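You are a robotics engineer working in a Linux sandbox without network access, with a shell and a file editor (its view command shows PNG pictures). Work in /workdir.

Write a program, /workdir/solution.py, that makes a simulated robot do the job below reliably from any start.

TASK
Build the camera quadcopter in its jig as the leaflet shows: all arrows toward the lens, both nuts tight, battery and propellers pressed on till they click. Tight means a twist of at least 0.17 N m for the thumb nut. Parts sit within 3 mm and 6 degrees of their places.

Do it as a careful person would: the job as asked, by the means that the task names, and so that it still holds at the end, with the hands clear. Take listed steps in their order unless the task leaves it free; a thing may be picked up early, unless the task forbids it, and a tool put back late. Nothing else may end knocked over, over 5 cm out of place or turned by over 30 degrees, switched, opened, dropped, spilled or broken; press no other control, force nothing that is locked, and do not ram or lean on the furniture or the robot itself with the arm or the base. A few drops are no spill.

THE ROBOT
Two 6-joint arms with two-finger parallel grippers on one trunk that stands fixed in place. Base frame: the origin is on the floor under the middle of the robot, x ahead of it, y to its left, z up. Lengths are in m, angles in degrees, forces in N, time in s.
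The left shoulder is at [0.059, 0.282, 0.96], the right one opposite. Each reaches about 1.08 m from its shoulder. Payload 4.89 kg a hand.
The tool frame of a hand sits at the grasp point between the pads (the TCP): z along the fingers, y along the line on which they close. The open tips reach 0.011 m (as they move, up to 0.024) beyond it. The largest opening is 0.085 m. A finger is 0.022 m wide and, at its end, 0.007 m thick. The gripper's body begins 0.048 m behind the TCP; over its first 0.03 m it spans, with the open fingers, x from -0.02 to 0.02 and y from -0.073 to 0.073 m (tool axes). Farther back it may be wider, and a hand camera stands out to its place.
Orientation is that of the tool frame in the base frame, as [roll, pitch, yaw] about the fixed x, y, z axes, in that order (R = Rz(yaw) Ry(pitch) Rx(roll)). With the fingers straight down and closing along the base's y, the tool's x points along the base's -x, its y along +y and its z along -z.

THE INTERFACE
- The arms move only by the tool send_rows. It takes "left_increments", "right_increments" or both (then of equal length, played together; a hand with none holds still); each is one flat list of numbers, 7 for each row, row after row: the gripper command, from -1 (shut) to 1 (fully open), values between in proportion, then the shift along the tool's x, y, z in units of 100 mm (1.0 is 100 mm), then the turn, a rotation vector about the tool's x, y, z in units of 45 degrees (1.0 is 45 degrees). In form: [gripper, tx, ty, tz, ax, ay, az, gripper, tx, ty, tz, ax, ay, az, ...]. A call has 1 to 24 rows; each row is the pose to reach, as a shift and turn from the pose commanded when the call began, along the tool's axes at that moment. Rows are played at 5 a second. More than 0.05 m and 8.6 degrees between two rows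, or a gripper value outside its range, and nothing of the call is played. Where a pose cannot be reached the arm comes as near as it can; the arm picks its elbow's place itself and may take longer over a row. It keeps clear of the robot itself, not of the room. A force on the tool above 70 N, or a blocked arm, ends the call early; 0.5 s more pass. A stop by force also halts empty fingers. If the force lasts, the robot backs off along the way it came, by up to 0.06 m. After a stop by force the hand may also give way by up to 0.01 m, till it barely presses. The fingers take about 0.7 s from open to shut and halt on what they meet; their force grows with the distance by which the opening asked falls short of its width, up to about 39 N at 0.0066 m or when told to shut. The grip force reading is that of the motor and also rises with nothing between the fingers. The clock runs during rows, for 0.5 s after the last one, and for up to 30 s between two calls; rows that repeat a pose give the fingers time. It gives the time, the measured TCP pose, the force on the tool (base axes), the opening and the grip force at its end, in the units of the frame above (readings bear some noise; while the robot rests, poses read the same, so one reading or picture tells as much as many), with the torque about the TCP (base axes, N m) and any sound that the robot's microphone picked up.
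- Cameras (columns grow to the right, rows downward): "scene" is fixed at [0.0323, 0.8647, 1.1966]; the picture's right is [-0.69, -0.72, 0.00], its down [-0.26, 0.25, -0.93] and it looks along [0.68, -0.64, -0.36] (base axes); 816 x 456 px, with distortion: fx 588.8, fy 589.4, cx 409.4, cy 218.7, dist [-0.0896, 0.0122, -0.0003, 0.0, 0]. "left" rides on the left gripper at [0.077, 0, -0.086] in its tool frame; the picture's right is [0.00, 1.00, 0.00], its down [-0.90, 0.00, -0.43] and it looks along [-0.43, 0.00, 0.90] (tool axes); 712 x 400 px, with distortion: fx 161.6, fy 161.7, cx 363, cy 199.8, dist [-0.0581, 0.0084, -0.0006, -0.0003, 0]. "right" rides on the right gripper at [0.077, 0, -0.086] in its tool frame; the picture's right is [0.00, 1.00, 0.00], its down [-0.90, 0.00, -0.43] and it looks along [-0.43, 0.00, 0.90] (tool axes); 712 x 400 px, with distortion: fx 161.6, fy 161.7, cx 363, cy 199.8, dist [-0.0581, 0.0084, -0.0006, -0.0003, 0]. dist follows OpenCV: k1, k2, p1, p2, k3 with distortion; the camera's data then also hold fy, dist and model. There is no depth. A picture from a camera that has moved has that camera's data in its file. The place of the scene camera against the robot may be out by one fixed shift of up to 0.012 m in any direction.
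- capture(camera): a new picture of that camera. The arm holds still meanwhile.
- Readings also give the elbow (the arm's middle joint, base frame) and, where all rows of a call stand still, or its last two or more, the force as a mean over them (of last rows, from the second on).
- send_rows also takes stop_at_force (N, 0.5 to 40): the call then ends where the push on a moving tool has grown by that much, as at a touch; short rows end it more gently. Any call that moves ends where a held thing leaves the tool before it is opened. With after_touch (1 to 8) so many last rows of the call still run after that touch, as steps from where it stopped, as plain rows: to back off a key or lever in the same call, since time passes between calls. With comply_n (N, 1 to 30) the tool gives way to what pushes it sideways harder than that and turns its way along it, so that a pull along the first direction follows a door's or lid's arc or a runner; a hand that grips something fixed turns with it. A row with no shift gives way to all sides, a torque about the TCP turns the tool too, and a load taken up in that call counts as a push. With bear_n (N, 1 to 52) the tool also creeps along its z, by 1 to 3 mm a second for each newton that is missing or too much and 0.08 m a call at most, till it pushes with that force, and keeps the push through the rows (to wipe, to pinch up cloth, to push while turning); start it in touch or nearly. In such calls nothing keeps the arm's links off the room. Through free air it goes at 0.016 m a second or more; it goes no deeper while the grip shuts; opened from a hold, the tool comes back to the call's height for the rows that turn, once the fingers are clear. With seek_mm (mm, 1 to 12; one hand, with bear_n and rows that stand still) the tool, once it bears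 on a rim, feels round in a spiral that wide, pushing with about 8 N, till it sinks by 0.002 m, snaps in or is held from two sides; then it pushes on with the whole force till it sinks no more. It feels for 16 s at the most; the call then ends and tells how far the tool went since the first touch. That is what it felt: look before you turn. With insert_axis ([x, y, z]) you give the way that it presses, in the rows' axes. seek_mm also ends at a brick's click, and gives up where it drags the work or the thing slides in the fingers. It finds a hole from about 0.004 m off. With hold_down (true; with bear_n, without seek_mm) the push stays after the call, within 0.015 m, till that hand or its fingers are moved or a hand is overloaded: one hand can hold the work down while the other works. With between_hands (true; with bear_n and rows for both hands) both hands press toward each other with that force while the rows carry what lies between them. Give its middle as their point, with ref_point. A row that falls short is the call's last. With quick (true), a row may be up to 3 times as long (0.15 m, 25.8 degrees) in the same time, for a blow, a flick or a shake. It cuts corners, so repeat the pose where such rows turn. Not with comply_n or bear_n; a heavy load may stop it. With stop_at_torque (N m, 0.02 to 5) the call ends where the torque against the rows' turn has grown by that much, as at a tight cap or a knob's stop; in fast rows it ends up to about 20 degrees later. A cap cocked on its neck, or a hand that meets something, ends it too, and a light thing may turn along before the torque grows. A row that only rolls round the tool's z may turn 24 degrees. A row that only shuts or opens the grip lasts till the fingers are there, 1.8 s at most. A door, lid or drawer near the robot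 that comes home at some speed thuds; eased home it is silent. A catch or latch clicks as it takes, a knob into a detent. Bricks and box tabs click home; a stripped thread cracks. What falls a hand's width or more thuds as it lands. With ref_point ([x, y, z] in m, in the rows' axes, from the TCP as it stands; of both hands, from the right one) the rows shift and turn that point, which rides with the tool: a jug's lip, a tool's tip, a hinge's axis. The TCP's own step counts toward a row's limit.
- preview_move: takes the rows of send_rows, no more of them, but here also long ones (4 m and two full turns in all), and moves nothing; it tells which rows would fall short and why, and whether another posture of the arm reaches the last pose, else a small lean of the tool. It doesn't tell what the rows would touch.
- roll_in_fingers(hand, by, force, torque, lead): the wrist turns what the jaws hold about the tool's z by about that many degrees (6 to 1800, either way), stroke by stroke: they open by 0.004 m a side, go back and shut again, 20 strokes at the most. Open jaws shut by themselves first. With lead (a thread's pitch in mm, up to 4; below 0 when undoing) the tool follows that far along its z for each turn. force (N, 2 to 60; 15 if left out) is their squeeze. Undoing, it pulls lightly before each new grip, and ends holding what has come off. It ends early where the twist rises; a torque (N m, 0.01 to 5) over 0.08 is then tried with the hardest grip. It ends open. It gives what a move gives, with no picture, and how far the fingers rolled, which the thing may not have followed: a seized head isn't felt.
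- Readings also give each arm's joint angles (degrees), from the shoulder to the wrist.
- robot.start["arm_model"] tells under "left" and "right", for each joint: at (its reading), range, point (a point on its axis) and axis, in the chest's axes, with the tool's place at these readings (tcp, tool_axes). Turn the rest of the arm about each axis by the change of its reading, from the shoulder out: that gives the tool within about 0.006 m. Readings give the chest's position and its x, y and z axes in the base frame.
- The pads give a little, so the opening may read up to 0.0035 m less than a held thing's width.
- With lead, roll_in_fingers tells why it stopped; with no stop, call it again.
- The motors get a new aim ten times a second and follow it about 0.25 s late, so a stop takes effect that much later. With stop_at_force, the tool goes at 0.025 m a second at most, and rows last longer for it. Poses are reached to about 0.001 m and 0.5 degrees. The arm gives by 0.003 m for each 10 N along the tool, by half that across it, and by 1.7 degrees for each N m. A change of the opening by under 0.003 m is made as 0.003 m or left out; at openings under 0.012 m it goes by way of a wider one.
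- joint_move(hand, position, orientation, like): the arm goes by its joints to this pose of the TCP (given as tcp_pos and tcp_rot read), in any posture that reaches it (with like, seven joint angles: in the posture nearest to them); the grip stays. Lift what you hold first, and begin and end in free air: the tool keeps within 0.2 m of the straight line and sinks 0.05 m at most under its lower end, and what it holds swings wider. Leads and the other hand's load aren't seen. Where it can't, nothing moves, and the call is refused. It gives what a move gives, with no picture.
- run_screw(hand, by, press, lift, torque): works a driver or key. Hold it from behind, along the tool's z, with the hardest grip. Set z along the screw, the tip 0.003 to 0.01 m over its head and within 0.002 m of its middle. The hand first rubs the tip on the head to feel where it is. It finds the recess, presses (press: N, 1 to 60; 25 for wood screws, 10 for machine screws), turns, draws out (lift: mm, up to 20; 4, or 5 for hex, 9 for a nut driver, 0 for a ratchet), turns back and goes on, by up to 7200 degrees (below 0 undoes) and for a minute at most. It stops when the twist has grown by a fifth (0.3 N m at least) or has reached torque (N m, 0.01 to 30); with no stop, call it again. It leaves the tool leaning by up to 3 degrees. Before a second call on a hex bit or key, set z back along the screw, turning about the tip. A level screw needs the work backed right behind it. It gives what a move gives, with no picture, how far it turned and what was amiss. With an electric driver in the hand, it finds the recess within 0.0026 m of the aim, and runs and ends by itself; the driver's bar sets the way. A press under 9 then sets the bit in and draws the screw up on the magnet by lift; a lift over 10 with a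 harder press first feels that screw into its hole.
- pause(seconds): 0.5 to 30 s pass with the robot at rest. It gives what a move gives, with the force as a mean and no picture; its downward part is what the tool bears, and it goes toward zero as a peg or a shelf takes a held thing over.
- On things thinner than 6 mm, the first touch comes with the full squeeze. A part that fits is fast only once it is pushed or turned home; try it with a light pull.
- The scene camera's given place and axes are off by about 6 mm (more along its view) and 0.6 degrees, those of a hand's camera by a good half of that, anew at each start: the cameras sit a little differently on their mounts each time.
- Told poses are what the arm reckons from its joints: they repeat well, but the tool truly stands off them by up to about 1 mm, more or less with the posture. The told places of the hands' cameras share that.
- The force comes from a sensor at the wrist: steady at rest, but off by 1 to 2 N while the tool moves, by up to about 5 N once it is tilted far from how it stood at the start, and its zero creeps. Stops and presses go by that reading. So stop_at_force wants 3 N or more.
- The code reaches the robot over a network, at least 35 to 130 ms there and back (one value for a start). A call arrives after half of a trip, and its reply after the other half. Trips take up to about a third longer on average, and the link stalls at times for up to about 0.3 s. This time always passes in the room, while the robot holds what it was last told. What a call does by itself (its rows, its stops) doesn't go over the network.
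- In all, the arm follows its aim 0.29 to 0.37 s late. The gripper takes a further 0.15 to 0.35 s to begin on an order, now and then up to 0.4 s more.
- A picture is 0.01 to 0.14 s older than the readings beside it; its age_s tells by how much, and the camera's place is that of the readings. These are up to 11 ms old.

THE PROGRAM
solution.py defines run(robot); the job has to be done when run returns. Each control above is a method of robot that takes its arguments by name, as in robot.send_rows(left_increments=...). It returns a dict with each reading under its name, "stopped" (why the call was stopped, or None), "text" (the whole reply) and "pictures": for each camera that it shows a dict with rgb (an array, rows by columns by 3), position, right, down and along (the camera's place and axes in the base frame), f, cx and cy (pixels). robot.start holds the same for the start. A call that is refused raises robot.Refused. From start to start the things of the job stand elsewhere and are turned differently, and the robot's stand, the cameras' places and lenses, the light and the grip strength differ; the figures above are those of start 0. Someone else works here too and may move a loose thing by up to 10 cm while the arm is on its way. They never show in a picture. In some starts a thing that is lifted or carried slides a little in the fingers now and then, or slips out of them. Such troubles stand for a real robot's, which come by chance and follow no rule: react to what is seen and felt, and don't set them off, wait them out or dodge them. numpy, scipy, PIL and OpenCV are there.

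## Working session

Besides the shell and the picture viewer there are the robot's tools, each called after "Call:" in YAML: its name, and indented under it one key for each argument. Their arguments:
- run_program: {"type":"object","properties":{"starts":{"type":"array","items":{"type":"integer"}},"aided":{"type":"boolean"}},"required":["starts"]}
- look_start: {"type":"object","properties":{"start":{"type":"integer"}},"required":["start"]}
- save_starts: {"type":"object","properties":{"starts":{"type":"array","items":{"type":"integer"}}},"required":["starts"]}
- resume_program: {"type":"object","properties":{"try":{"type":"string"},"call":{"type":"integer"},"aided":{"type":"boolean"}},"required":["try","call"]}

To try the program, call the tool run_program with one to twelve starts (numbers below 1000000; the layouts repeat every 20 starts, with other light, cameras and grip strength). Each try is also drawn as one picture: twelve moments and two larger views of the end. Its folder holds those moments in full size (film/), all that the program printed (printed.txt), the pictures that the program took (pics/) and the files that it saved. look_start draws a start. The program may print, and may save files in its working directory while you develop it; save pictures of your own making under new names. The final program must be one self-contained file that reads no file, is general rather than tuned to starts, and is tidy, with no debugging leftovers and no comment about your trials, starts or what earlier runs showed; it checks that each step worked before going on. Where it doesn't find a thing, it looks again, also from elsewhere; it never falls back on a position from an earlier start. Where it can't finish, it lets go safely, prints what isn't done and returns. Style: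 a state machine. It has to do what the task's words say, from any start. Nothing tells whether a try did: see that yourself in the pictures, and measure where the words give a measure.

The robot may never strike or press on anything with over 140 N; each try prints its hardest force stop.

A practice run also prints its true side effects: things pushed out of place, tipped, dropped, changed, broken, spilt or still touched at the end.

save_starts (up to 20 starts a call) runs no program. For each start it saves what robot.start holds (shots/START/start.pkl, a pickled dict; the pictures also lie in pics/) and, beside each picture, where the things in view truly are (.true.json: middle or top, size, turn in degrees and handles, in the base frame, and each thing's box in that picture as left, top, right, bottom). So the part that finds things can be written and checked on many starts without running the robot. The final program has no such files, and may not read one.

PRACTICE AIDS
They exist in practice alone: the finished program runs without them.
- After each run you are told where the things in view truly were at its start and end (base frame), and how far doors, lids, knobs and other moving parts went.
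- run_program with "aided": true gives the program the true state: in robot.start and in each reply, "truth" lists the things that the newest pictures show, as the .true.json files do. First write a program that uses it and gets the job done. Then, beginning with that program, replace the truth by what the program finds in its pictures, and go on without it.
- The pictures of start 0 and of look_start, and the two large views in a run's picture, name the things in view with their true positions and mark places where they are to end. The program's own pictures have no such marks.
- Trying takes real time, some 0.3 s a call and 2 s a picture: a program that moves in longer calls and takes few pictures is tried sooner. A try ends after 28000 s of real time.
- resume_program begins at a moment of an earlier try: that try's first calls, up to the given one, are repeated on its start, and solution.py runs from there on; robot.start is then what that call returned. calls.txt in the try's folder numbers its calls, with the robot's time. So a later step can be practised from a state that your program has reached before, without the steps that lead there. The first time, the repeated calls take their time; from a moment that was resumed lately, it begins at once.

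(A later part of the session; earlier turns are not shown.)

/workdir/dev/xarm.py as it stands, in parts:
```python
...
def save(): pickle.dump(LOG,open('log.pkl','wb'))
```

```bash
cd /workdir; cat dev/src/a_geometry.py dev/src/b_solids.py dev/src/d_edges.py
```

```text
import itertools

import cv2
import numpy as np
from scipy import ndimage
from scipy.spatial import ConvexHull
from scipy.spatial.transform import Rotation

MM = 0.001
X, Y, Z = np.eye(3)


# ---------------------------------------------------------------- geometry

def unit(v):
    v = np.asarray(v, float)
    return v / np.maximum(np.linalg.norm(v, axis=-1, keepdims=True), 1e-12)


def turn(axis, degrees):
    return Rotation.from_rotvec(unit(axis) * np.radians(degrees)).as_matrix()


def rotvec(rotation):
    return Rotation.from_matrix(rotation).as_rotvec()


def frame(rotation=None, origin=(0, 0, 0)):
    pose = np.eye(4)
    if rotation is not None:
        pose[:3, :3] = rotation
    pose[:3, 3] = origin
    return pose


def inverse(pose):
    return frame(pose[:3, :3].T, -pose[:3, :3].T @ pose[:3, 3])


def apply(pose, points):
    return np.asarray(points) @ pose[:3, :3].T + pose[:3, 3]


def shifted(pose, by):
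    return frame(pose[:3, :3], pose[:3, 3] + by)


def nudged(pose, step):
    """The pose after a shift (step[:3]) and a turn about its own origin (step[3:])."""
    return frame(Rotation.from_rotvec(step[3:]).as_matrix() @ pose[:3, :3], pose[:3, 3] + step[:3])


def difference(pose, start):
    """The step that nudges start into pose."""
    return np.r_[pose[:3, 3] - start[:3, 3], rotvec(pose[:3, :3] @ start[:3, :3].T)]


def angle_between(a, b):
    return float(np.degrees(np.arccos(np.clip(unit(a) @ unit(b), -1, 1))))


def align(a, b):
    """The smallest rotation that takes direction a to direction b."""
    axis = np.cross(unit(a), unit(b))
    if np.linalg.norm(axis) < 1e-9:
        axis = np.cross(a, X if abs(unit(a)[0]) < 0.9 else Y)
    return turn(axis, angle_between(a, b))


def heading(pose):
    return float(np.degrees(np.arctan2(pose[1, 0], pose[0, 0])))


def wrap(degrees):
    return (degrees + 180) % 360 - 180
from a_geometry import *  # DEV


# ---------------------------------------------------------------- solids that models are made of

class Solid:
    """A convex piece of a model, with the edges that a picture can show of it."""

    def __init__(self, vertices, colour, side_colour=None, axis=Z, bevel=0.0):
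        self.vertices, self.colour, self.axis, self.bevel = vertices, colour, axis, bevel
        self.side_colour = side_colour or colour
        planes = ConvexHull(vertices).equations
        self.planes = planes[np.unique(np.round(planes * [1e3, 1e3, 1e3, 1e6]), axis=0, return_index=True)[1]]
        self.face_kind = np.rint(self.planes[:, :3] @ axis).astype(int)
        self.centre = (vertices.min(0) + vertices.max(0)) / 2
        self.radius = np.linalg.norm(vertices - self.centre, axis=1).max()
        self.rims = np.zeros((0, 12))
        self.wall = None
        self.is_mark = False

    def hit(self, eye, rays):
        """Distance along each unit ray to this solid (inf where it misses), and the face met."""
        slope = rays @ self.planes[:, :3].T
        height = self.planes[:, :3] @ eye + self.planes[:, 3]
        slope[np.abs(slope) < 1e-12] = 1e-12
        crossing = -height / slope
        entry = np.where(slope < 0, crossing, -np.inf)
        face = entry.argmax(1)
        near = entry[np.arange(len(rays)), face]
        far = np.where(slope > 0, crossing, np.inf).min(1)
        return np.where((near < far) & (near > 0), near, np.inf), self.face_kind[face]

    def gap(self, points):
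        """A lower bound of each point's distance from this solid, below zero inside it."""
        return (points @ self.planes[:, :3].T + self.planes[:, 3]).max(1)

    def edges(self, eye):
        """Rows of point, tangent and the two faces' normals: the rims and the wall's outline."""
        if self.wall is None:
            return self.rims
        outline, low, high, place = self.wall
        spot = apply(inverse(place), eye)[:2]
        ahead, spokes = outline.mean(0) - spot, outline - spot
        bearing = np.arctan2(ahead[0] * spokes[:, 1] - ahead[1] * spokes[:, 0], spokes @ ahead)
        if np.ptp(bearing) > np.pi * 0.9:
            return self.rims
        count = max(1, int((high - low) / (1.2 * MM)))
        levels = low + (np.arange(count) + 0.5) / count * (high - low)
        points = np.array([[*outline[i], z] for i in (bearing.argmin(), bearing.argmax()) for z in levels])
        rows = np.zeros((len(points), 12))
        rows[:, :3], rows[:, 3:6] = apply(place, points), self.axis
        return np.vstack([self.rims, rows])


def spaced(outline, step):
    """Evenly spaced points along a closed outline, with the direction at each."""
    sides = np.roll(outline, -1, 0) - outline
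    ends = np.cumsum(np.linalg.norm(sides, axis=1))
    count = max(12, int(ends[-1] / step))
    along = (np.arange(count) + 0.5) / count * ends[-1]
    index = np.searchsorted(ends, along)
    direction = unit(sides[index])
    return outline[index] + sides[index] - direction * (ends[index] - along)[:, None], direction


def prism(outline, low, high, colour, side_colour=None, edges="tbw", bevel=0.0, place=None, step=1.5):
    """An anticlockwise outline drawn up along z (mm). edges: t(op rim), b(ottom rim), w(all)."""
    outline, low, high = np.asarray(outline, float) * MM, low * MM, high * MM
    place = np.eye(4) if place is None else place
    coarse = cv2.approxPolyDP((outline / MM).astype(np.float32), 0.12, True)[:, 0].astype(float) * MM
    corners = np.array([[x, y, z] for x, y in coarse for z in (low, high)])
    solid = Solid(apply(place, corners), colour, side_colour, place[:3, 2], bevel * MM)
    points, direction = spaced(outline, step * MM)
    for letter, level, up in (("t", high, 1), ("b", low, -1)):
        if letter in edges:
            rows = np.zeros((len(points), 4, 3))
            rows[:, 0, :2], rows[:, 0, 2], rows[:, 1, :2] = points, level, direction
            rows[:, 2, :2], rows[:, 3, 2] = direction[:, ::-1] * [1, -1], up
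            rows = rows @ place[:3, :3].T
            rows[:, 0] += place[:3, 3]
            solid.rims = np.vstack([solid.rims, rows.reshape(-1, 12)])
    if "w" in edges:
        solid.wall = outline, low, high, place
    return solid


def circle(x, y, radius):
    angles = np.linspace(0, 2 * np.pi, 48, endpoint=False)
    return np.c_[x + radius * np.cos(angles), y + radius * np.sin(angles)]


def oblong(x0, x1, y0, y1, corner=0.0):
    (x0, x1), (y0, y1) = sorted((x0, x1)), sorted((y0, y1))
    centres = [(x1 - corner, y1 - corner), (x0 + corner, y1 - corner),
               (x0 + corner, y0 + corner), (x1 - corner, y0 + corner)]
    sweep = np.linspace(0, np.pi / 2, 6 if corner else 1)
    return np.array([[x + corner * np.cos(a), y + corner * np.sin(a)]
                     for i, (x, y) in enumerate(centres) for a in sweep + i * np.pi / 2])


def mark(outline, level, colour, facing=1, edges=True, place=None):
    """Something flat on a face: print, or the mouth of a hole."""
    low, high = sorted((level, level + 0.03 * facing))
    solid = prism(outline, low, high, colour, edges="tb"[facing < 0] if edges else "", place=place, step=0.9)
    solid.is_mark = True
    return solid


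def arrow(tail, neck, tip, stem, head, level):
    return [mark(oblong(tail, neck + 0.3, -stem, stem), level, "white"),
            mark([(neck, -head), (tip, 0), (neck, head)], level, "white")]


def lump(points, colour):
    return Solid(np.asarray(points, float) * MM, colour)


class Model:
    """A rigid thing, made of convex solids."""

    def __init__(self, solids):
        self.solids = solids
        self.bulk = [s for s in solids if not s.is_mark]
        self.vertices = np.vstack([s.vertices for s in self.bulk])
        self.centres = np.array([s.centre for s in solids])
        self.radii = np.array([s.radius for s in solids])
        self.centre = (self.vertices.min(0) + self.vertices.max(0)) / 2
        self.radius = np.linalg.norm(self.vertices - self.centre, axis=1).max()
        self.palette = np.array([[s.colour, s.side_colour, s.colour] for s in solids] + [[""] * 3])

    def cast(self, eye, rays):
        """For unit rays in the model's frame: distance, solid (-1: none) and kind of face met first."""
        depth = np.full(len(rays), np.inf)
        which, face = np.full(len(rays), -1), np.zeros(len(rays), int)
        offsets = self.centres - eye
        close = (offsets ** 2).sum(1) - (rays @ offsets.T) ** 2 < self.radii ** 2
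        for i in np.flatnonzero(close.any(0)):
            rows = np.flatnonzero(close[:, i])
            distance, kind = self.solids[i].hit(eye, rays[rows])
            nearer = distance < depth[rows]
            rows = rows[nearer]
            depth[rows], which[rows], face[rows] = distance[nearer], i, kind[nearer]
        return depth, which, face

    def colours(self, which, face):
        return self.palette[which, face + 1]

    def edges(self, eye):
        """All edge rows as seen from the eye, and the solid that each belongs to."""
        rows = [s.edges(eye) for s in self.solids]
        return np.vstack(rows), np.repeat(np.arange(len(rows)), [len(r) for r in rows])

    def gap(self, points):
        """A lower bound of each point's distance from the model."""
        return np.min([s.gap(points) for s in self.bulk], axis=0)
from b_solids import *  # DEV


# ---------------------------------------------------------------- pictures, and edges in them

# For each colour, the mix of red, green and blue that falls on leaving a patch of it.
FADES = {"dark": (-1, -1, -1), "hole": (-1, -1, -1), "white": (1, 1, 1), "cream": (1, 1, 1),
         "green": (-1.5, 2, -0.7), "orange": (1.5, -0.9, -1), "red": (1.2, -1.5, -0.4),
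         "purple": (0.3, -1.5, 1.2), "blue": (-1.6, 0, 1.2), "gold": (1, 0.4, -1.9),
         "yellow": (0.8, 0.7, -1.9), "pink": (1.2, -1.6, 0.6), "grey": (-1, 0, 1.2)}


class View:
    """One picture of a hand's camera, with the camera's pose and lens."""

    def __init__(self, picture, mount):
        self.rgb = np.asarray(picture["rgb"], np.float32)
        self.smooth = cv2.GaussianBlur(self.rgb, (0, 0), 0.6)
        axes = np.array([picture["right"], picture["down"], picture["along"]], float).T
        self.told = frame(Rotation.from_matrix(axes).as_matrix(), picture["position"])
        self.focal = np.array([picture["f"], picture.get("fy", picture["f"])])
        self.middle = np.array([picture["cx"], picture["cy"]])
        self.lens = np.asarray(picture.get("dist", np.zeros(5)), float)
        self.size = np.array(self.rgb.shape[1::-1])
        self.screens = []
        self.remount(mount)

    def remount(self, mount):
        self.pose = self.told @ mount
        self.eye = self.pose[:3, 3]

    def project(self, points):
        """Pixels of points in the base frame; far outside the picture for those behind the camera."""
        local = (points - self.eye) @ self.pose[:3, :3]
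        depth = np.maximum(local[..., 2], 1e-4)
        x, y = np.clip(local[..., 0] / depth, -4, 4), np.clip(local[..., 1] / depth, -4, 4)
        k1, k2, p1, p2, k3 = self.lens
        r2 = x * x + y * y
        swell = 1 + r2 * (k1 + r2 * (k2 + r2 * k3))
        return np.stack([x * swell + 2 * p1 * x * y + p2 * (r2 + 2 * x * x),
                         y * swell + 2 * p2 * x * y + p1 * (r2 + 2 * y * y)], -1) * self.focal + self.middle

    def rays(self, pixels):
        matrix = np.array([[self.focal[0], 0, self.middle[0]], [0, self.focal[1], self.middle[1]], [0, 0, 1]])
        flat = cv2.undistortPointsIter(np.asarray(pixels, float).reshape(-1, 1, 2), matrix, self.lens,
                                       None, None, (cv2.TERM_CRITERIA_COUNT, 20, 0))[:, 0]
        return unit(np.c_[flat, np.ones(len(flat))]) @ self.pose[:3, :3].T

    def inside(self, pixels, margin=0):
        return ((pixels >= margin) & (pixels <= self.size - 1 - margin)).all(-1)

    def hidden(self, points, screens=()):
        """Which points lie behind the hand itself or behind one of the (model, pose) screens."""
        offsets = points - self.eye
        distance = np.linalg.norm(offsets, axis=1)
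        rays = offsets / distance[:, None]
        covered = np.zeros(len(points), bool)
        for model, pose in [*self.screens, *screens]:
            to_centre = apply(pose, model.centre) - self.eye
            rows = np.flatnonzero(to_centre @ to_centre - (rays @ to_centre) ** 2 < model.radius ** 2)
            if len(rows):
                depth = model.cast(apply(inverse(pose), self.eye), rays[rows] @ pose[:3, :3])[0]
                covered[rows] |= depth < distance[rows] - 0.7 * MM
        return covered


def sample(image, pixels):
    """Bilinear samples of an image at an array (rows by columns by 2) of pixels."""
    return cv2.remap(image, pixels.astype(np.float32), None, cv2.INTER_LINEAR, borderMode=cv2.BORDER_REPLICATE)


class Outline:
    """The edges that a model at a pose should show in a view, as points with a way across each."""

    def __init__(self, view, model, pose, screens=(), stride=1):
        eye = apply(inverse(pose), view.eye)
        rows, owner = model.edges(eye)
        self.index = np.arange(len(rows))[::stride]
        points, tangent, wall, cap = rows[::stride].reshape(-1, 4, 3).transpose(1, 0, 2)
        owner = owner[::stride]
        across = unit(np.cross(points - eye, tangent))
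        across *= np.where((across * (wall + cap)).sum(1) < 0, -1, 1)[:, None]
        shares = (across * wall).sum(1), (across * cap).sum(1)
        rounding = np.array([s.bevel for s in model.solids])[owner] * (shares[0] + shares[1] - 1)
        points = points - across * np.where((shares[0] > 0) & (shares[1] > 0), rounding, 0)[:, None]

        pixels = view.project(apply(pose, points))
        along = view.project(apply(pose, points + tangent * MM * 0.1)) - pixels
        normal = unit(along[:, ::-1] * [1, -1])
        gain = ((view.project(apply(pose, points + across * MM * 0.1)) - pixels) * normal).sum(1) / (MM * 0.1)
        normal *= np.sign(gain)[:, None]
        gain = np.maximum(np.abs(gain), 1.0)

        probes = points + across * (np.array([-2.2, -0.9, 0.9, 2.2])[:, None] / gain)[..., None]
        depth, which, face = (a.reshape(4, -1) for a in model.cast(eye, unit(probes - eye).reshape(-1, 3)))
        colour = model.colours(which, face)
        flip = (which[1] != owner) | ((which[2] == owner) & (face[2] != 0))
        depth, which, face, colour = (np.where(flip, a[::-1], a) for a in (depth, which, face, colour))
        sign = np.where(flip, -1.0, 1.0)[:, None]
        distance = np.linalg.norm(points - eye, axis=1)
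        keep = ((which[1] == owner) & (colour[1] != colour[2]) & np.isin(colour[1], list(FADES))
                & (np.minimum(depth[1], depth[2]) > distance - 4 / gain) & view.inside(pixels, 4))
        keep[keep] &= ~view.hidden(apply(pose, probes[0][keep]), screens)
        keep[keep] &= ~view.hidden(apply(pose, probes[3][keep]), screens)
        lone = ((colour[0] == colour[1]) & (face[0] == face[1]) & (colour[3] == colour[2]) & (face[3] == face[2]))

        self.view, self.index = view, self.index[keep]
        self.points, self.pixels = apply(pose, points[keep]), pixels[keep]
        self.normal = (normal * sign)[keep]
        self.slope = (across * sign * gain[:, None])[keep] @ pose[:3, :3].T
        self.colour, self.beyond = colour[1][keep], colour[2][keep]
        self.trust = (np.where(lone, 1.0, 0.3) * np.minimum(1, np.linalg.norm(along, axis=1) * 10))[keep]
        self.offset = self.weight = np.zeros(len(self.points))

    def measure(self, reach):
        """Find each edge in the picture within reach pixels: sets offset (pixels) and weight."""
        if not len(self.points):
            return self
        steps = np.arange(-np.ceil(reach) - 2, np.ceil(reach) + 2.1, 0.5)
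        spots = self.pixels[:, None] + self.normal[:, None] * steps[:, None]
        sideways = self.normal[:, None, ::-1] * [0.8, -0.8]
        profile = sum(sample(self.view.smooth, spots + k * sideways) for k in (-1, 0, 1)) / 3
        drop = profile[:, :-2] - profile[:, 2:]
        wide = profile[:, :-6] - profile[:, 6:]
        drop, steps = drop[:, 2:-2], steps[3:-3]
        fade = unit([FADES[c] for c in self.colour])
        polarity = np.clip(np.einsum("nkc,nc->nk", unit(wide), fade) * 4 + 0.3, 0, 1)
        strength = np.linalg.norm(drop, axis=2)
        peaks = np.zeros(strength.shape, bool)
        peaks[:, 1:-1] = (strength[:, 1:-1] >= strength[:, :-2]) & (strength[:, 1:-1] >= strength[:, 2:])
        merit = np.sqrt(strength) * polarity * peaks * np.exp(-0.5 * (steps / reach) ** 2)
        rows, best = np.arange(len(merit)), np.clip(merit.argmax(1), 1, len(steps) - 2)
        before, at, after = (strength[rows, best + k] for k in (-1, 0, 1))
        self.offset = steps[best] + 0.25 * np.clip((after - before) / np.maximum(2 * at - before - after, 1e-6), -1, 1)
        clarity = np.clip((at - 2.5) / 9, 0, 1) * polarity[rows, best] * (merit[rows, best] > 0)
        self.weight = self.trust * clarity
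        return self

    def jacobian(self, about):
        return np.c_[self.slope, np.cross(self.points - about, self.slope)]


def robust_step(jacobian, offset, weight, scale, stiffness, pull):
    """The step that best explains the offsets, outliers aside, against a prior; and its information."""
    step = np.zeros(jacobian.shape[1])
    for widen in (3, 2, 1.4, 1, 1):
        kept = weight / (1 + ((offset - jacobian @ step) / (scale * widen)) ** 2) ** 2
        information = (jacobian.T * kept) @ jacobian + stiffness
        step = np.linalg.solve(information, jacobian.T @ (kept * offset) + stiffness @ pull)
    return step, information
```

```bash
cd /workdir; cat dev/util.py dev/ortho.py dev/calib0.py dev/m_parts.py; cat dev/m_jig3.py | head -80
```

```text
import json, pickle, numpy as np, cv2
from PIL import Image
def loadpic(path):
    c=json.load(open(path.replace('.png','.json')))
    c['rgb']=np.array(Image.open(path).convert('RGB'))
    return c
def KD(c):
    return np.array([[c['f'],0,c['cx']],[0,c['fy'],c['cy']],[0,0,1.]]),np.array(c['dist'],float)
def RC(c): return np.array([c['right'],c['down'],c['along']],float).T, np.array(c['position'],float)
def onplane(c,px,z):
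    K,D=KD(c);R,p=RC(c)
    u=cv2.undistortPointsIter(np.array(px,float).reshape(-1,1,2),K,D,None,None,(3,50,1e-9)).reshape(-1,2)
    d=np.c_[u,np.ones(len(u))]@R.T
    return p+d*((z-p[2])/d[:,2])[:,None]
def proj(c,P):
    K,D=KD(c);R,p=RC(c)
    q=(np.array(P,float).reshape(-1,3)-p)@R
    return cv2.projectPoints(q,np.zeros(3),np.zeros(3),K,D)[0].reshape(-1,2)
import sys; sys.path.insert(0,'/workdir/dev')
from util import *
from PIL import ImageDraw
def ortho(c,T,xr,yr,z,s=8):
    """picture of plane z (mm, in frame T); x to the right, y up"""
    xs=np.arange(xr[0],xr[1],1/s); ys=np.arange(yr[1],yr[0],-1/s)
    X,Y=np.meshgrid(xs,ys); P=np.stack([X,Y,np.full_like(X,z)],-1).reshape(-1,3)/1000@T[:3,:3].T+T[:3,3]
    R,p=RC(c); q=(P-p)@R; x=q[:,:2]/q[:,2:]; k1,k2,p1,p2,_=c['dist']; r2=(x**2).sum(1)
    k=1+k1*r2+k2*r2*r2
    u=c['f']*(x[:,0]*k+2*p1*x[:,0]*x[:,1]+p2*(r2+2*x[:,0]**2))+c['cx']; v=c['fy']*(x[:,1]*k+p1*(r2+2*x[:,1]**2)+2*p2*x[:,0]*x[:,1])+c['cy']
    return cv2.remap(c['rgb'],u.reshape(X.shape).astype('f4'),v.reshape(X.shape).astype('f4'),cv2.INTER_CUBIC)
def grid(im,xr,yr,s=8,step=10,gamma=1.0):
    im=Image.fromarray((255*(im/255.)**gamma).astype('u1')); d=ImageDraw.Draw(im)
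    for x in range(int(np.ceil(xr[0]/step))*step,int(xr[1]),step):
        d.text(((x-xr[0])*s+2,0),str(x),fill='yellow')
        for y in range(int(np.ceil(yr[0]/step))*step,int(yr[1]),step):
            u,v=(x-xr[0])*s,(yr[1]-y)*s
            d.line([u-3,v,u+3,v],fill='cyan');d.line([u,v-3,u,v+3],fill='cyan')
    for y in range(int(np.ceil(yr[0]/step))*step,int(yr[1]),step): d.text((0,(yr[1]-y)*s-10),str(y),fill='yellow')
    return im
def TT(x,y,z,yaw):
    T=np.eye(4);c,s=np.cos(np.radians(yaw)),np.sin(np.radians(yaw));T[:2,:2]=[[c,-s],[s,c]];T[:3,3]=x,y,z;return T
import sys; sys.path[:0]=['/workdir/dev','/workdir/dev/src']
from d_edges import *
import pickle
from PIL import Image, ImageDraw
np.set_printoptions(precision=3,suppress=True,linewidth=200)
def overlay(view,outs,s=5,box=None,pad=12,gamma=0.7):
    px=np.vstack([o.pixels for o in outs])
    if box is None:
        lo=np.maximum(px.min(0)-pad,0).astype(int);hi=np.minimum(px.max(0)+pad,view.size).astype(int)
    else: lo,hi=np.array(box[:2]),np.array(box[2:])
    im=Image.fromarray((255*(view.rgb[lo[1]:hi[1],lo[0]:hi[0]]/255)**gamma).astype('u1')).resize(tuple(((hi-lo)*s).astype(int)),Image.BICUBIC)
    d=ImageDraw.Draw(im)
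    for o in outs:
        for p,n,f,w in zip(o.pixels,o.normal,o.offset,o.weight):
            a=(p-lo+.5)*s;b=(p+n*f-lo+.5)*s
            if w>0.1: d.line([*a,*b],fill='red')
            d.rectangle([a[0]-.5,a[1]-.5,a[0]+.5,a[1]+.5],fill='cyan' if w>0.1 else 'magenta')
    return im
def sheet(ims,path,cols=3,cell=(600,500)):
    rows=(len(ims)+cols-1)//cols
    W=Image.new('RGB',(cols*cell[0],rows*cell[1]))
    for i,im in enumerate(ims):
        k=min(cell[0]/im.width,cell[1]/im.height)
        if k<1: im=im.resize((int(im.width*k),int(im.height*k)),Image.LANCZOS)
        W.paste(im,((i%cols)*cell[0],(i//cols)*cell[1]))
    W.save(path)
def fitshape(build,par,free,sets,mounts,fitmount=(),reaches=(6,4,3,2,1.5,1.5),prior_tilt=0.02,quiet=False,psig=2.0):
    """sets: list of dict(views=[(view,key)],pose=T, screens). returns par"""
    par=dict(par); keys=list(fitmount)
    for reach in reaches:
        M=build(**par); Mp=[]
        for k in free:
            for e in (0.01,-0.01,0.003,-0.003):
                m=build(**{**par,k:par[k]+e})
                if [len(s.rims) for s in m.solids]==[len(s.rims) for s in M.solids] and len(m.edges(np.array([1.,1,1]))[0])==len(M.edges(np.array([1.,1,1]))[0]): break
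            Mp.append((m,e))
        n=6*len(sets)+6*len(keys)+len(free); J=[];D=[];W=[];ID=[]
        for si,S in enumerate(sets):
            S['outs']=[]
            for vi,(v,key) in enumerate(S['views']):
                v.remount(mounts[key]); T=S['pose']
                o=Outline(v,M,T,S.get('screens',())).measure(reach); S['outs'].append(o)
                j=np.zeros((len(o.points),n)); j[:,6*si:6*si+6]=o.jacobian(T[:3,3])
                if key in keys:
                    jj=-o.jacobian(v.eye); R=v.pose[:3,:3]; a=6*len(sets)+6*keys.index(key)
                    j[:,a:a+3]=jj[:,:3]@R; j[:,a+3:a+6]=jj[:,3:]@R
                eye=apply(inverse(T),v.eye); r0=M.edges(eye)[0]; P0=r0[o.index,:3]
                for i,(m,e) in enumerate(Mp):
                    r1=m.edges(eye)[0]
                    if len(r1)!=len(r0): continue
                    dP=(r1[o.index,:3]-P0)/e; dP[np.linalg.norm(dP,axis=1)>0.005]=0
                    j[:,n-len(free)+i]=((dP@T[:3,:3].T)*o.slope).sum(1)
                J.append(j);D.append(o.offset);W.append(o.weight);ID+= [(si,vi)]*len(j)
        J=np.vstack(J);D=np.concatenate(D);W=np.concatenate(W)
        st=np.r_[np.tile(1/np.array([.01,.01,.01,.1,.1,.1])**2,len(sets)+len(keys)),np.full(len(free),1/psig**2)]; pull=np.zeros(n)
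        for si,S in enumerate(sets):
            if 'z' in S:
                st[6*si+2]=1/1e-6**2; pull[6*si+2]=S['z']-S['pose'][2,3]
                st[6*si+3:6*si+5]=1/1e-5**2; pull[6*si+3:6*si+5]=rotvec(align(S['pose'][:3,2],Z))[:2]
        step,H=robust_step(J,D,W,max(0.35,reach/4),np.diag(st),pull)
        for si,S in enumerate(sets): S['pose']=nudged(S['pose'],step[6*si:6*si+6])
        for i,k in enumerate(keys):
            s=step[6*len(sets)+6*i:][:6]; mounts[k]=mounts[k]@nudged(np.eye(4),s)
        for i,k in enumerate(free): par[k]+=step[n-len(free)+i]
        res=D-J@step
    g=W>0.25
    if not quiet:
        sd=np.sqrt(np.diag(np.linalg.inv(H)))*0.5
        print('n',g.sum(),'median|r|',np.median(np.abs(res[g])).round(3),'in0.5',(np.abs(res[g])<.5).mean().round(3))
        print({k:f'{par[k]:.2f}+-{sd[n-len(free)+i]:.2f}' for i,k in enumerate(free)})
        for S in sets: print(' pose',S['pose'][:3,3]*1000,Rotation.from_matrix(S['pose'][:3,:3]).as_euler('xyz',degrees=True))
        for k in keys: print(' mount',k,mounts[k][:3,3]*1000,np.degrees(rotvec(mounts[k][:3,:3])))
    return par
def hand_model(width):
    w=width*500; tip=11+57*(np.sqrt(1-((w-5.1)/57)**2)-0.755)
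    S=[]
    for s in (-1,1):
        S.append(prism(oblong(-12,12,s*w,s*(w+8.5)),tip-40,tip+0.7,'hand',edges=''))
        S.append(lump([(x,s*y,z) for x in (-15,15) for y,z in ((w+2,tip-36),(w+6,tip-20),(w+16,tip-36),(w+32,tip-62),(75,-75),(5,-75))],'hand'))
    S.append(prism(oblong(-38,38,-45,45,30),-130,-62,'hand',edges=''))
    return Model(S)
def mkview(c,mount=np.eye(4)):
    v=View(c,mount); v.screens=[(hand_model(c['width']),frame(c['tR'],c['tp']))]; v.c=c; return v
from calib0 import *
import inspect
from ortho import TT
L=pickle.load(open('/workdir/runs/003_start0/log.pkl','rb'))
mounts=pickle.load(open('/workdir/dev/mounts003.pkl','rb'))
FADES['steel']=(1,1,1)
def defaults(f): return {k:v.default for k,v in inspect.signature(f).parameters.items()}
def arm(root=14.5,w=8,h=10,h1=21,h2=37,hr=2.3,b0=53,b1=61,bw=8.5,bh=10.7,mr=16,cr=14,cz=30,sr=2,sz=44,hubr=4.5,hubz=32):
    return Model([prism(oblong(root,100,-w,w,1.5),0,h,'dark',bevel=.4),prism(circle(110,0,mr),0,h,'dark',bevel=.4),
      prism(circle(110,0,cr),h,cz,'dark',edges='tw'),prism(oblong(b0,b1,-bw,bw),h-.5,bh,'white',edges='t',step=1),
      mark(circle(h1,0,hr),h,'hole'),mark(circle(h2,0,hr),h,'hole'),
      prism(circle(110,0,hubr),cz,hubz,'steel','metal',edges='t'),
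      prism(circle(110,0,sr),hubz,sz,'white','metal',edges='t')])
def clamp(x0=-56,x1=80,w=28,h=3,cr=5,hr=3,c0=52.5,c1=78,cw=14,wall=3,ch=11,pin=15.25,ph=24):
    S=[prism(oblong(x0,x1,-w,w,cr),0,h,'grey','metal',edges='t',step=2),mark(circle(44,0,hr),h,'hole'),mark(circle(-44,0,hr),h,'hole')]
    S+=[prism(o,h,ch,'blue',bevel=.5) for o in (oblong(c0,c1,cw-wall,cw),oblong(c0,c1,-cw,wall-cw),oblong(c0,c0+wall,-cw,cw),oblong(c1-wall,c1,-cw,cw))]
    S+=[prism(circle(a*pin,b*pin,1.3),h,ph,'metal',edges='') for a in(-1,1) for b in(-1,1)]
    return Model(S)
def deck(x0=-54,x1=74,w=18,h=3,cr=5,hr=3,sl=20,si=15.3,so=18.4,sh=11,ei=30,eo=33,ew=11,eh=7,t=60,nk=66,tip=72,st=2,hd=5):
    S=[prism(oblong(x0,x1,-w,w,cr),0,h,'dark',step=2,bevel=.3),mark(circle(44,0,hr),h,'hole'),mark(circle(-44,0,hr),h,'hole')]+arrow(t,nk,tip,st,hd,h)
    for s in(-1,1): S+=[prism(oblong(-sl,sl,s*si,s*so),h,sh,'blue',bevel=.7),prism(oblong(s*ei,s*eo,-ew,ew),h,eh,'blue',bevel=.7)]
    return Model(S)
def board(col):
    def f(w=20.3,h=9,cr=4,hr=1.7,p=15.25,t=-4.5,nk=3.5,tip=13,st=3,hd=8):
        return Model([prism(oblong(-w,w,-w,w,cr),0,h,col,bevel=.3)]+[mark(circle(a*p,b*p,hr),h,'hole') for a in(-1,1) for b in(-1,1)]+arrow(t,nk,tip,st,hd,h))
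    return f
LENS=frame(turn(Y,90))
def cam(l=9.5,w=9.8,h=22,lz=13,r1=5.5,x1=14,r2=7,x2=20):
    pl=frame(turn(Y,90),[0,0,lz*MM])
    return Model([prism(oblong(-l,l,-w,w,1.2),0,h,'dark',bevel=1.),prism(circle(0,0,r1),l,x1,'dark',place=pl,edges='w'),prism(circle(0,0,r2),x1,x2,'dark',place=pl,bevel=.5)])
def sleeve(r=6,h=26,hr=3.2): return Model([prism(circle(0,0,r),0,h,'gold',step=1),mark(circle(0,0,hr),h,'hole')])
def nut(r=12,h=14,hr=2.7): return Model([prism(circle(0,0,r),0,h,'red',step=1,bevel=.5),mark(circle(0,0,hr),h,'hole')])
def bat(l=26,w=15,h=24,cap=3.5):
    return Model([prism(oblong(-l,l,-w,w),0,h,'yellow',bevel=1)]+[prism(oblong(s*l,s*(l+cap),-w,w),0,h,'dark',bevel=1) for s in(-1,1)])
def hub(col):
    def f(r=6.5,h=13,hr=2.4): return Model([prism(circle(0,0,r),0,h,col,step=.8),mark(circle(0,0,hr),h,'hole')]+[prism(oblong(s*5,s*50,-5,5),4,9,col,edges='') for s in(-1,1)])
    return f
def go(build,idx,T,z=None,fixed=(),ims=None,show=None,r0=(5,4,3)):
    par=defaults(build); S=dict(views=[(mkview(L[i]),L[i]['side']) for i in idx],pose=T)
    if z: S['z']=z
    fitshape(build,par,[],[S],mounts,reaches=r0,quiet=True)
    p=fitshape(build,par,[k for k in par if k not in fixed],[S],mounts,reaches=(5,4,3,3,2,2,1.5,1.5))
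    if ims is not None:
        for k in show: ims.append(overlay(S['outs'][k].view,[S['outs'][k]],6))
    return p,S
if __name__=='__main__':
    ims=[]
    T=TT(.699,.506,.74,14)@TT(-.070,0,0,0)
    print('arm');go(arm,[14,15,16,17,18,19,20,21],T,.74,ims=ims,show=(1,4))
    print('clamp');go(clamp,[42,43,44,45,46,47,37,38,39,40],TT(.726,-.008,.745,105)@TT(-.012,0,0,0),fixed=('pin','ph','h'),ims=ims,show=(1,5))
    print('deck');go(deck,[48,49,50,51,52,53],TT(.843,-.102,.753,-168)@TT(-.010,0,0,0),.753,ims=ims,show=(1,5))
    print('esc');go(board('red'),[54,55,56,57,58,59,60,61,62],TT(.817,-.247,.74,102),.74,ims=ims,show=(1,4))
    print('cam');go(cam,[32,33,34,35,36],TT(.638,.113,.74,55)@TT(-.005,0,0,0),.74,ims=ims,show=(1,4))
    print('sleeve');go(sleeve,[59,60,61,62,63],TT(.7,-.238,.749,0),.749,ims=ims,show=(1,))
    print('sleeve');go(sleeve,[70,71,72],TT(.94,-.287,.74,0),.74)
    print('nut');go(nut,[37,38,39,40,41],TT(.614,.017,.74,0),.74,ims=ims,show=(1,))
    print('hub');go(hub('green'),[22,23,24,25,26],TT(.697,.338,.74,8),.74)
    print('hub');go(hub('orange'),[27,28,29,30,31],TT(.639,.378,.74,2),.74)
    sheet(ims,'/tmp/a.png',3,(600,400))
from m_jig import *
import inspect
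L=pickle.load(open('/workdir/runs/003_start0/log.pkl','rb'))
par={k:v.default for k,v in inspect.signature(jig).parameters.items()}
par.update(pad=77.78,padr=14,padz=18,bz=18.2,x0=-56,x1=79.5,w=29.3,half=100,pz=6,t=58.2,nk=65.6,tip=74,st=2.55,hd=7.1,cr=5,pcr=12.4)
mounts={'left':nudged(np.eye(4),np.r_[.00285,.00115,.0039,np.radians([.03,-.144,.012])]),'right':np.eye(4)}
S=dict(views=[(mkview(L[i]),'right') for i in [37,38,39,40,42,43,44,45]],pose=frame(turn(Z,180),[.780,.150,.740]),z=0.740)
fitshape(jig,par,[],[S],mounts,['right'],reaches=(8,8,6,4,3,2,2))
S['views']+=[(mkview(L[i]),'right') for i in [41,46,47,48,49,50,51,53]]; del S['z']
fitshape(jig,par,[],[S],mounts,['right'],reaches=(4,3,2,2,1.5))
pickle.dump(mounts,open('mounts003.pkl','wb'))
from ortho import ortho,grid,TT
def cal(c):
    v=View(c,mounts[c['side']]); d=dict(c); d['position']=v.eye; d['right'],d['down'],d['along']=v.pose[:3,:3].T; return d
def o(k,T,xr,yr,z,s=8): return grid(ortho(cal(L[k]),T,xr,yr,z,s),xr,yr,s,5 if s>=10 else 10,0.6)
W=Image.new('RGB',(1800,1500))
W.paste(o(15,TT(.699,.506,.74,14),(-62,62),(-22,22),10,7),(0,0))
W.paste(o(16,TT(.699,.506,.74,14),(-62,62),(-22,22),33,7),(900,0))
W.paste(o(43,TT(.726,-.008,.745,-165-90+180),(-74,74),(-32,32),3,6),(0,320))
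W.paste(o(50,TT(.843,-.102,.753,-78-90),(-74,74),(-32,32),3,6),(900,320))
W.paste(o(23,TT(.697,.338,.74,8),(-55,55),(-14,14),7,8),(0,720))
W.paste(o(28,TT(.639,.378,.74,2),(-55,55),(-14,14),7,8),(900,720))
W.paste(o(54,TT(.817,-.247,.74,-168-90),(-25,25),(-25,25),9,10),(0,980))
W.paste(o(34,TT(.638,.113,.74,145-90),(-20,20),(-20,20),22,10),(520,980))
W.paste(o(66,TT(.645,-.305,.74,30),(-40,40),(-25,25),24,10),(950,980))
W.save('/tmp/a.png')
```

View /workdir/start0/pics/000_scene.png

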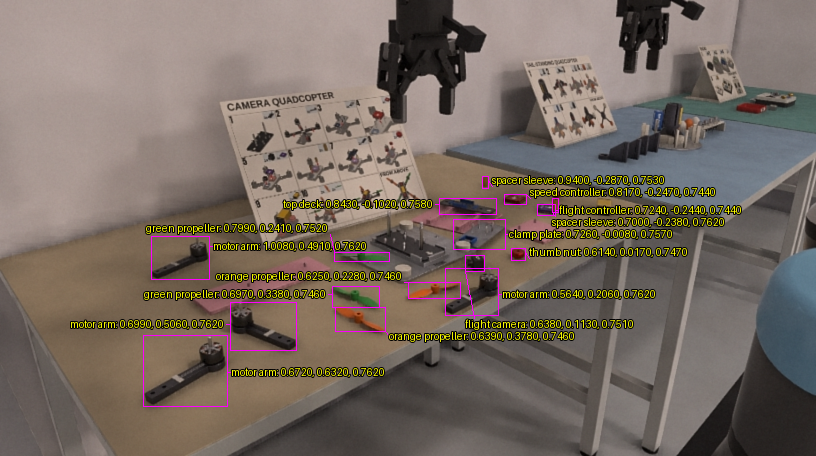

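View /workdir/start0/pics/000_left.png

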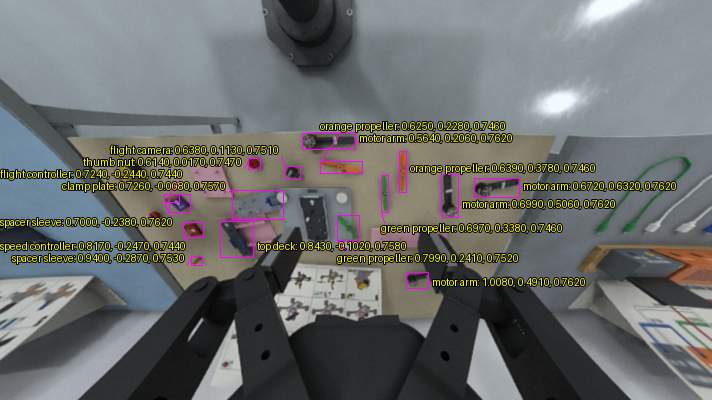

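```bash
cd /workdir; python3 -c "
import pickle,json
s=pickle.load(open('shots/0/start.pkl','rb'))
print([k for k in s])
for side in ('left','right'):
    m=s['arm_model'][side]
    for k,v in m.items():
        if isinstance(v,list) and isinstance(v[0],dict):
            for j in v: print(j)
        else: print(k,v)
import numpy as np
for i in range(20):
    s=pickle.load(open(f'shots/{i}/start.pkl','rb')); print(i,s['left_tcp_pos'],s['left_tcp_rot'],s['right_tcp_pos'],s['right_tcp_rot'],s['chest position'])
"; cat runs/004_start0/calls.txt | head -8; ls runs/004_start0; python3 -c "
import json;d=json.load(open('/workdir/shots/7/pics/000_left.true.json'));print(json.dumps(d)[:1200])"
```

```text
['stopped', 'text', 'time', 'left_tcp_pos', 'left_tcp_rot', 'left_contact_force', 'left_moment', 'left_width', 'left_gripper_force', 'left_joint angles', 'left_elbow', 'right_tcp_pos', 'right_tcp_rot', 'right_contact_force', 'right_moment', 'right_width', 'right_gripper_force', 'right_joint angles', 'right_elbow', 'chest position', 'chest axes', 'pictures', 'arm_model']
at [0.58, 8.72, 0.0, 94.65, 103.43, 90.0, 0.59]
range [[-170.0, 170.0], [-95.0, 112.0], [0.0, 0.0], [2.0, 164.0], [-66.0, 273.0], [-170.0, 170.0], [-175.0, 175.0]]
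point [[0.06, 0.42, 0.0], [0.0586, 0.282, 0.0], [0.0586, 0.282, 0.0], [0.1244, 0.4124, 0.4201], [0.5057, 0.4085, 0.3294], [0.5045, 0.2815, 0.3294], [0.6046, 0.2805, 0.2295]]
axis [[0.0, 0.0, -1.0], [0.01, 0.9999, 0.0], [0.0, 0.0, 0.0], [0.01, 0.9999, 0.0], [-0.01, -0.9999, 0.0], [0.9999, -0.01, 0.0011], [-0.0011, 0.0, 1.0]]
slides [False, False, False, False, False, False, False]
tcp [0.6047, 0.2805, 0.0875]
tool_axes [[-1.0, -0.0003, -0.0011], [-0.0003, 1.0, 0.0], [0.0011, 0.0, -1.0]]
at [9.95, 0.69, 0.0, 97.76, 98.5, 89.97, 9.94]
range [[-170.0, 170.0], [-95.0, 112.0], [0.0, 0.0], [2.0, 164.0], [-66.0, 273.0], [-170.0, 170.0], [-175.0, 175.0]]
point [[0.06, -0.42, 0.0], [0.0362, -0.2841, 0.0], [0.0362, -0.2841, 0.0], [0.0639, -0.4122, 0.425], [0.4458, -0.3452, 0.3673], [0.4238, -0.2201, 0.3673], [0.5224, -0.2028, 0.2674]]
axis [[0.0, 0.0, 1.0], [-0.1728, 0.985, 0.0], [0.0, 0.0, 0.0], [-0.1728, 0.985, 0.0], [0.1728, -0.985, 0.0], [-0.985, -0.1728, -0.0007], [0.0006, 0.0007, -1.0]]
slides [False, False, False, False, False, False, False]
tcp [0.5225, -0.2027, 0.1254]
tool_axes [[-1.0, -0.0001, -0.0006], [-0.0001, 1.0, 0.0007], [0.0006, 0.0007, -1.0]]
0 [0.6047, 0.2804, 1.0476] [-180.0, 0.1, -180.0] [0.5224, -0.2029, 1.0853] [-180.0, 0.0, -180.0] [0.0, -0.0, 0.9601]
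1 [0.6543, 0.1912, 1.0584] [-180.0, 0.0, 180.0] [0.5126, -0.2255, 1.0313] [180.0, 0.1, -179.9] [0.0, -0.0001, 0.96]
2 [0.5551, 0.0772, 1.0212] [180.0, 0.0, -180.0] [0.4917, -0.4192, 1.0843] [179.9, -0.1, 180.0] [-0.0001, -0.0, 0.96]
3 [0.6084, 0.4067, 1.0179] [180.0, 0.0, 180.0] [0.5563, -0.0689, 1.0842] [179.9, 0.0, 179.9] [-0.0, -0.0001, 0.9601]
4 [0.5324, 0.1763, 1.0916] [180.0, 0.0, -180.0] [0.6851, -0.3937, 1.049] [-179.9, 0.0, 180.0] [-0.0001, 0.0002, 0.96]
5 [0.665, 0.3061, 0.989] [180.0, 0.0, -180.0] [0.6456, -0.2868, 1.0913] [180.0, 0.0, 180.0] [-0.0001, 0.0, 0.96]
6 [0.6203, 0.2191, 1.0629] [180.0, 0.0, 180.0] [0.5782, -0.2984, 1.0413] [179.9, 0.1, 179.9] [0.0001, 0.0002, 0.9601]
7 [0.5889, 0.1264, 1.0681] [-180.0, 0.0, -180.0] [0.6009, -0.3927, 1.0252] [-179.9, 0.1, 180.0] [0.0, -0.0, 0.9599]
8 [0.6338, 0.3475, 1.005] [180.0, 0.0, 180.0] [0.6179, -0.1515, 1.0907] [180.0, 0.0, -180.0] [0.0, 0.0, 0.9601]
9 [0.6429, 0.0705, 1.017] [180.0, 0.0, 180.0] [0.5412, -0.4217, 1.0875] [-180.0, 0.0, 180.0] [-0.0, 0.0001, 0.96]
10 [0.6507, 0.2363, 1.0206] [-180.0, 0.0, -180.0] [0.6322, -0.4062, 0.999] [179.9, -0.1, -180.0] [-0.0, 0.0, 0.9599]
11 [0.5576, 0.0526, 1.0357] [-180.0, -0.1, -180.0] [0.6096, -0.4223, 1.0006] [179.9, -0.1, -179.9] [0.0001, -0.0001, 0.9601]
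12 [0.6322, 0.2265, 0.9996] [-180.0, 0.0, -179.9] [0.5209, -0.2071, 1.004] [179.9, 0.0, 179.8] [-0.0002, -0.0, 0.9601]
13 [0.6059, 0.2504, 1.0539] [-180.0, -0.1, 180.0] [0.5732, -0.3858, 0.9946] [-180.0, 0.0, -180.0] [0.0, 0.0002, 0.96]
14 [0.6859, 0.3096, 1.0659] [180.0, -0.1, 180.0] [0.518, -0.2142, 0.9923] [180.0, 0.0, -180.0] [0.0001, -0.0001, 0.96]
15 [0.6174, 0.3097, 1.0811] [-180.0, 0.0, -180.0] [0.5688, -0.2105, 1.0465] [-180.0, 0.0, -179.9] [0.0001, 0.0, 0.9599]
16 [0.5269, 0.1908, 1.0797] [-180.0, 0.0, 180.0] [0.5332, -0.1727, 1.0476] [180.0, 0.0, -180.0] [0.0, 0.0001, 0.9599]
17 [0.5762, 0.3768, 1.0786] [180.0, 0.0, 180.0] [0.5213, -0.2057, 1.017] [180.0, 0.0, -180.0] [0.0, -0.0001, 0.9601]
18 [0.6217, 0.3316, 1.0825] [180.0, -0.1, -179.9] [0.3985, -0.6034, 1.0184] [179.9, 0.1, -179.9] [-0.0, -0.0001, 0.9599]
19 [0.5477, 0.2631, 1.0541] [-179.9, -0.1, 179.9] [0.6946, -0.2742, 1.0195] [180.0, 0.0, -180.0] [-0.0001, -0.0001, 0.9598]
1 2.3 s send_rows
2 2.5 s capture
3 3.7 s pause
4 4.9 s pause
5 6.0 s pause
6 6.2 s capture
7 7.2 s send_rows
8 8.2 s send_rows
calls.txt
film
film.png
log.pkl
pics
printed.txt
solution.py
{"time_s": 0.0, "things": [{"name": "motor arm", "centre": [0.708, 0.069, 0.762], "size": [0.113, 0.032, 0.044], "yaw": -81.0, "tilt": 0, "foot_top_z": [0.74, 0.784], "box": [323, 193, 364, 209]}, {"name": "motor arm", "centre": [0.739, 0.236, 0.762], "size": [0.113, 0.032, 0.044], "yaw": 4.0, "tilt": 0, "foot_top_z": [0.74, 0.784], "box": [396, 190, 409, 229]}, {"name": "motor arm", "centre": [0.744, 0.345, 0.762], "size": [0.113, 0.032, 0.044], "yaw": -12.0, "tilt": 0, "foot_top_z": [0.74, 0.784], "box": [427, 192, 450, 229]}, {"name": "motor arm", "centre": [0.7, 0.457, 0.762], "size": [0.113, 0.032, 0.044], "yaw": -170.0, "tilt": 0, "foot_top_z":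 [0.74, 0.784], "box": [474, 177, 493, 215]}, {"name": "clamp plate", "centre": [0.853, -0.405, 0.758], "size": [0.056, 0.136, 0.024], "yaw": -125.0, "tilt": 5, "foot_top_z": [0.74, 0.776], "box": [195, 221, 219, 252]}, {"name": "speed controller", "centre": [0.794, -0.396, 0.744], "size": [0.041, 0.041, 0.009], "yaw": 90.0, "tilt": 0, "foot_top_z": [0.74, 0.749], "box": [194, 216, 211, 228]}, {"name": "flight controller", "centre": [0.984, -0.36, 0.744], "size": [0.041, 0.041, 0.009], "yaw": -72.0, "tilt": 0, "foot_top_z": [0.74, 0.749
```

```bash
cd /workdir; head -c 3500 runs/004_start0/printed.txt; python3 -c "
import pickle,numpy as np
from PIL import Image
L=[c for c in pickle.load(open('runs/004_start0/log.pkl','rb')) if c['tag']=='grip']
print([(c['side'],c['width']) for c in L])
W=Image.new('RGB',(712*2,400*2))
for i,k in enumerate((0,2,4,6)): W.paste(Image.fromarray((255*(L[k]['rgb']/255)**.6).astype('u1')),(i%2*712,i//2*400))
W.save('/tmp/a.png')"
```

```text
big t 2.3 err [-0.1 -0.3 -0.4] [-0.1  0.1  0. ] F [-0.1, -0.3, 0.1] w 0.0853 0.1
   cam [ 76.8  -0.7 -85.8] [-25.46   0.03  90.03]
pause t 3.7 err [-0.2 -0.3 -0.2] [ 0.  -0.1 -0. ] F [0.2, 0.4, 0.5] w 0.0853 0.1
pause t 4.9 err [-0.2 -0.3 -0.2] [ 0.  -0.1 -0. ] F [0.1, 0.5, 0.4] w 0.0853 0.1
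pause t 6.0 err [-0.2 -0.3 -0.2] [ 0.  -0.1 -0. ] F [-0.1, 0.4, 0.5] w 0.0853 0.1
   cam [ 76.9  -0.8 -85.9] [-25.52   0.05  90.03]
(0.2, 0, 0) t 7.2 err [-0.4 -0.3 -0.2] [ 0.  -0.1 -0. ] F [0.2, 0.4, 0.5] w 0.0853 0.0
(0.2, 0, 0) t 8.2 err [-0.6 -0.3 -0.2] [ 0.  -0.1 -0. ] F [0.2, 0.5, 0.4] w 0.0853 0.2
(0.5, 0, 0) t 9.2 err [-0.3  0.4 -0.4] [ 0.  -0.1 -0. ] F [-0.3, 0.5, 0.9] w 0.0853 0.1
(-0.3, 0, 0) t 10.2 err [ 0.   0.4 -0.3] [ 0.  -0.1 -0. ] F [0.0, 0.6, 0.9] w 0.0853 0.1
(-0.3, 0, 0) t 11.2 err [ 0.3  0.4 -0.3] [ 0.  -0.1 -0. ] F [-0.3, 0.5, 0.8] w 0.0853 0.1
(-1, 0, 0) t 12.2 err [-0.2  0.4 -0.1] [ 0.  -0.1 -0. ] F [-0.4, 0.4, 0.6] w 0.0853 0.1
(0, 0.3, 0) t 13.2 err [-0.2 -0.  -0.2] [ 0.  -0.1 -0. ] F [-0.6, 0.5, 0.6] w 0.0853 0.0
(0, 0.3, 0) t 14.3 err [-0.2 -0.3 -0.2] [ 0.  -0.1 -0. ] F [-0.6, 0.7, 0.5] w 0.0853 0.0
(0, -0.3, 0) t 15.2 err [-0.2 -0.  -0.2] [ 0.  -0.1 -0. ] F [-0.5, 0.5, 0.2] w 0.0853 0.0
(0, -0.3, 0) t 16.2 err [-0.2  0.3 -0.2] [ 0.  -0.1 -0. ] F [-0.3, 0.2, 0.3] w 0.0853 0.0
(0, -1, 0) t 17.2 err [-0.2 -0.3  0. ] [ 0.  -0.1 -0. ] F [0.3, 0.7, 0.5] w 0.0853 0.1
(0, 0, -0.3) t 18.2 err [-0.3 -0.2  0.2] [ 0.  -0.1 -0. ] F [0.2, 0.7, 0.5] w 0.0853 0.0
(0, 0, -3) t 19.2 err [ 0.  -0.1 -0.1] [ 0. -0. -0.] F [-0.2, 0.4, 0.6] w 0.0853 0.0
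(0, 0, -10) t 20.2 err [ 0.  -0.3 -0.2] [ 0.  -0.1 -0. ] F [0.3, 0.9, 0.2] w 0.0853 0.1
(0, 0, -10) t 21.2 err [-0.2 -0.3 -0.2] [ 0.  -0.1 -0. ] F [-0.2, 0.0, 0.4] w 0.0853 0.0
(0, 0, 10) t 22.2 err [-0.3 -0.1 -0.6] [ 0.  -0.1 -0. ] F [-0.1, 0.4, 0.1] w 0.0853 0.1
(0, 0, 10) t 23.2 err [-0.1 -0.2  0. ] [ 0.  -0.1 -0. ] F [0.0, 0.5, 0.5] w 0.0853 0.1
(5, 5, 0) t 24.2 err [-0.2  0.1  0.1] [ 0. -0. -0.] F [0.0, 0.1, 0.4] w 0.0853 0.1
(-5, -5, 0) t 25.2 err [-0.2  0.2 -0.2] [ 0.  -0.1 -0. ] F [0.3, 0.4, 0.7] w 0.0853 0.0
   cam [ 77.1  -0.4 -86.1] [-25.56   0.06  90.04]
rot t 27.1 err [-0.3  0.2  0. ] [ 0.06 -0.08  0.  ] F [0.3, 0.4, 0.3] w 0.0853 0.1
pause t 28.2 err [-0.3  0.2  0. ] [ 0.06 -0.08 -0.1 ] F [0.2, 0.6, 0.2] w 0.0853 0.1
   cam [ 77.    -0.14 -86.  ] [-25.56   0.05  90.17]
rot0.2 t 29.4 err [-0.3  0.2  0.1] [ 0.06 -0.08  0.2 ] F [0.4, 0.5, 0.2] w 0.0853 0.1
rot0.2 t 30.4 err [-0.3  0.2  0. ] [ 0.06 -0.08  0.  ] F [0.3, 0.4, 0.3] w 0.0853 0.0
rot-0.2 t 31.4 err [-0.3  0.2  0. ] [ 0.06 -0.08  0.2 ] F [0.6, 0.3, 0.0] w 0.0853 0.0
rot-0.2 t 32.4 err [-0.3  0.2  0. ] [ 0.06 -0.08 -0.1 ] F [0.3, 0.6, 0.5] w 0.0853 0.0
rot1 t 33.4 err [-0.3  0.2  0. ] [ 0.07 -0.08 -0.1 ] F [-0.5, 0.8, 0.1] w 0.0853 0.2
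g0.6 t 36.8 err [-0.4  0.  -0.3] [-0.2  0.2  0.1] F [-0.2, 0.1, 0.3] w 0.0684 0.0
g0.3 t 38.3 err [-0.4  0.  -0.3] [-0.2  0.2  0.1] F [-0.3, 0.2, 0.5] w 0.0551 0.1
g0 t 39.9 err [-0.4 -0.1 -0.3] [-0.2  0.1  0.1] F [-0.3, 0.4, 0.3] w 0.0424 0.0
g-0.3 t 41.4 err [-0.4 -0.1 -0.3] [-0.2  0.2  0.1] F [-0.3, 0.1, 0.4] w 0.0304 0.1
g-0.6 t 43.2 err [-0.4 -0.1 -0.3] [-0.2  0.2  0.1] F [-0.2, 0.2, 0.4] w 0.0172 0.1
g-0.8 t 44.8 err [-0.4 -0.1 -0.3] [-0.2  0.2  0.1] F [-0.4, 0.1, 0.5] w 0.0088 0.2
g-1 t 46.3 err [-0.4 -0.1 -0.3] [-0.2  0.2  0.1] F [-0.1, 0.1, 0.5] w 0.0 31.8
left go [0.86 0.56 0.76] -> [0.8603, 0.5602, 0.7643] [179.9, 0.0, -179.9] stopped in row 1 (left hand): the force on the tool chan[('left', 0.0684), ('left', 0.0551), ('left', 0.0424), ('left', 0.0304), ('left', 0.0172), ('left', 0.0088), ('left', 0.0)]
```

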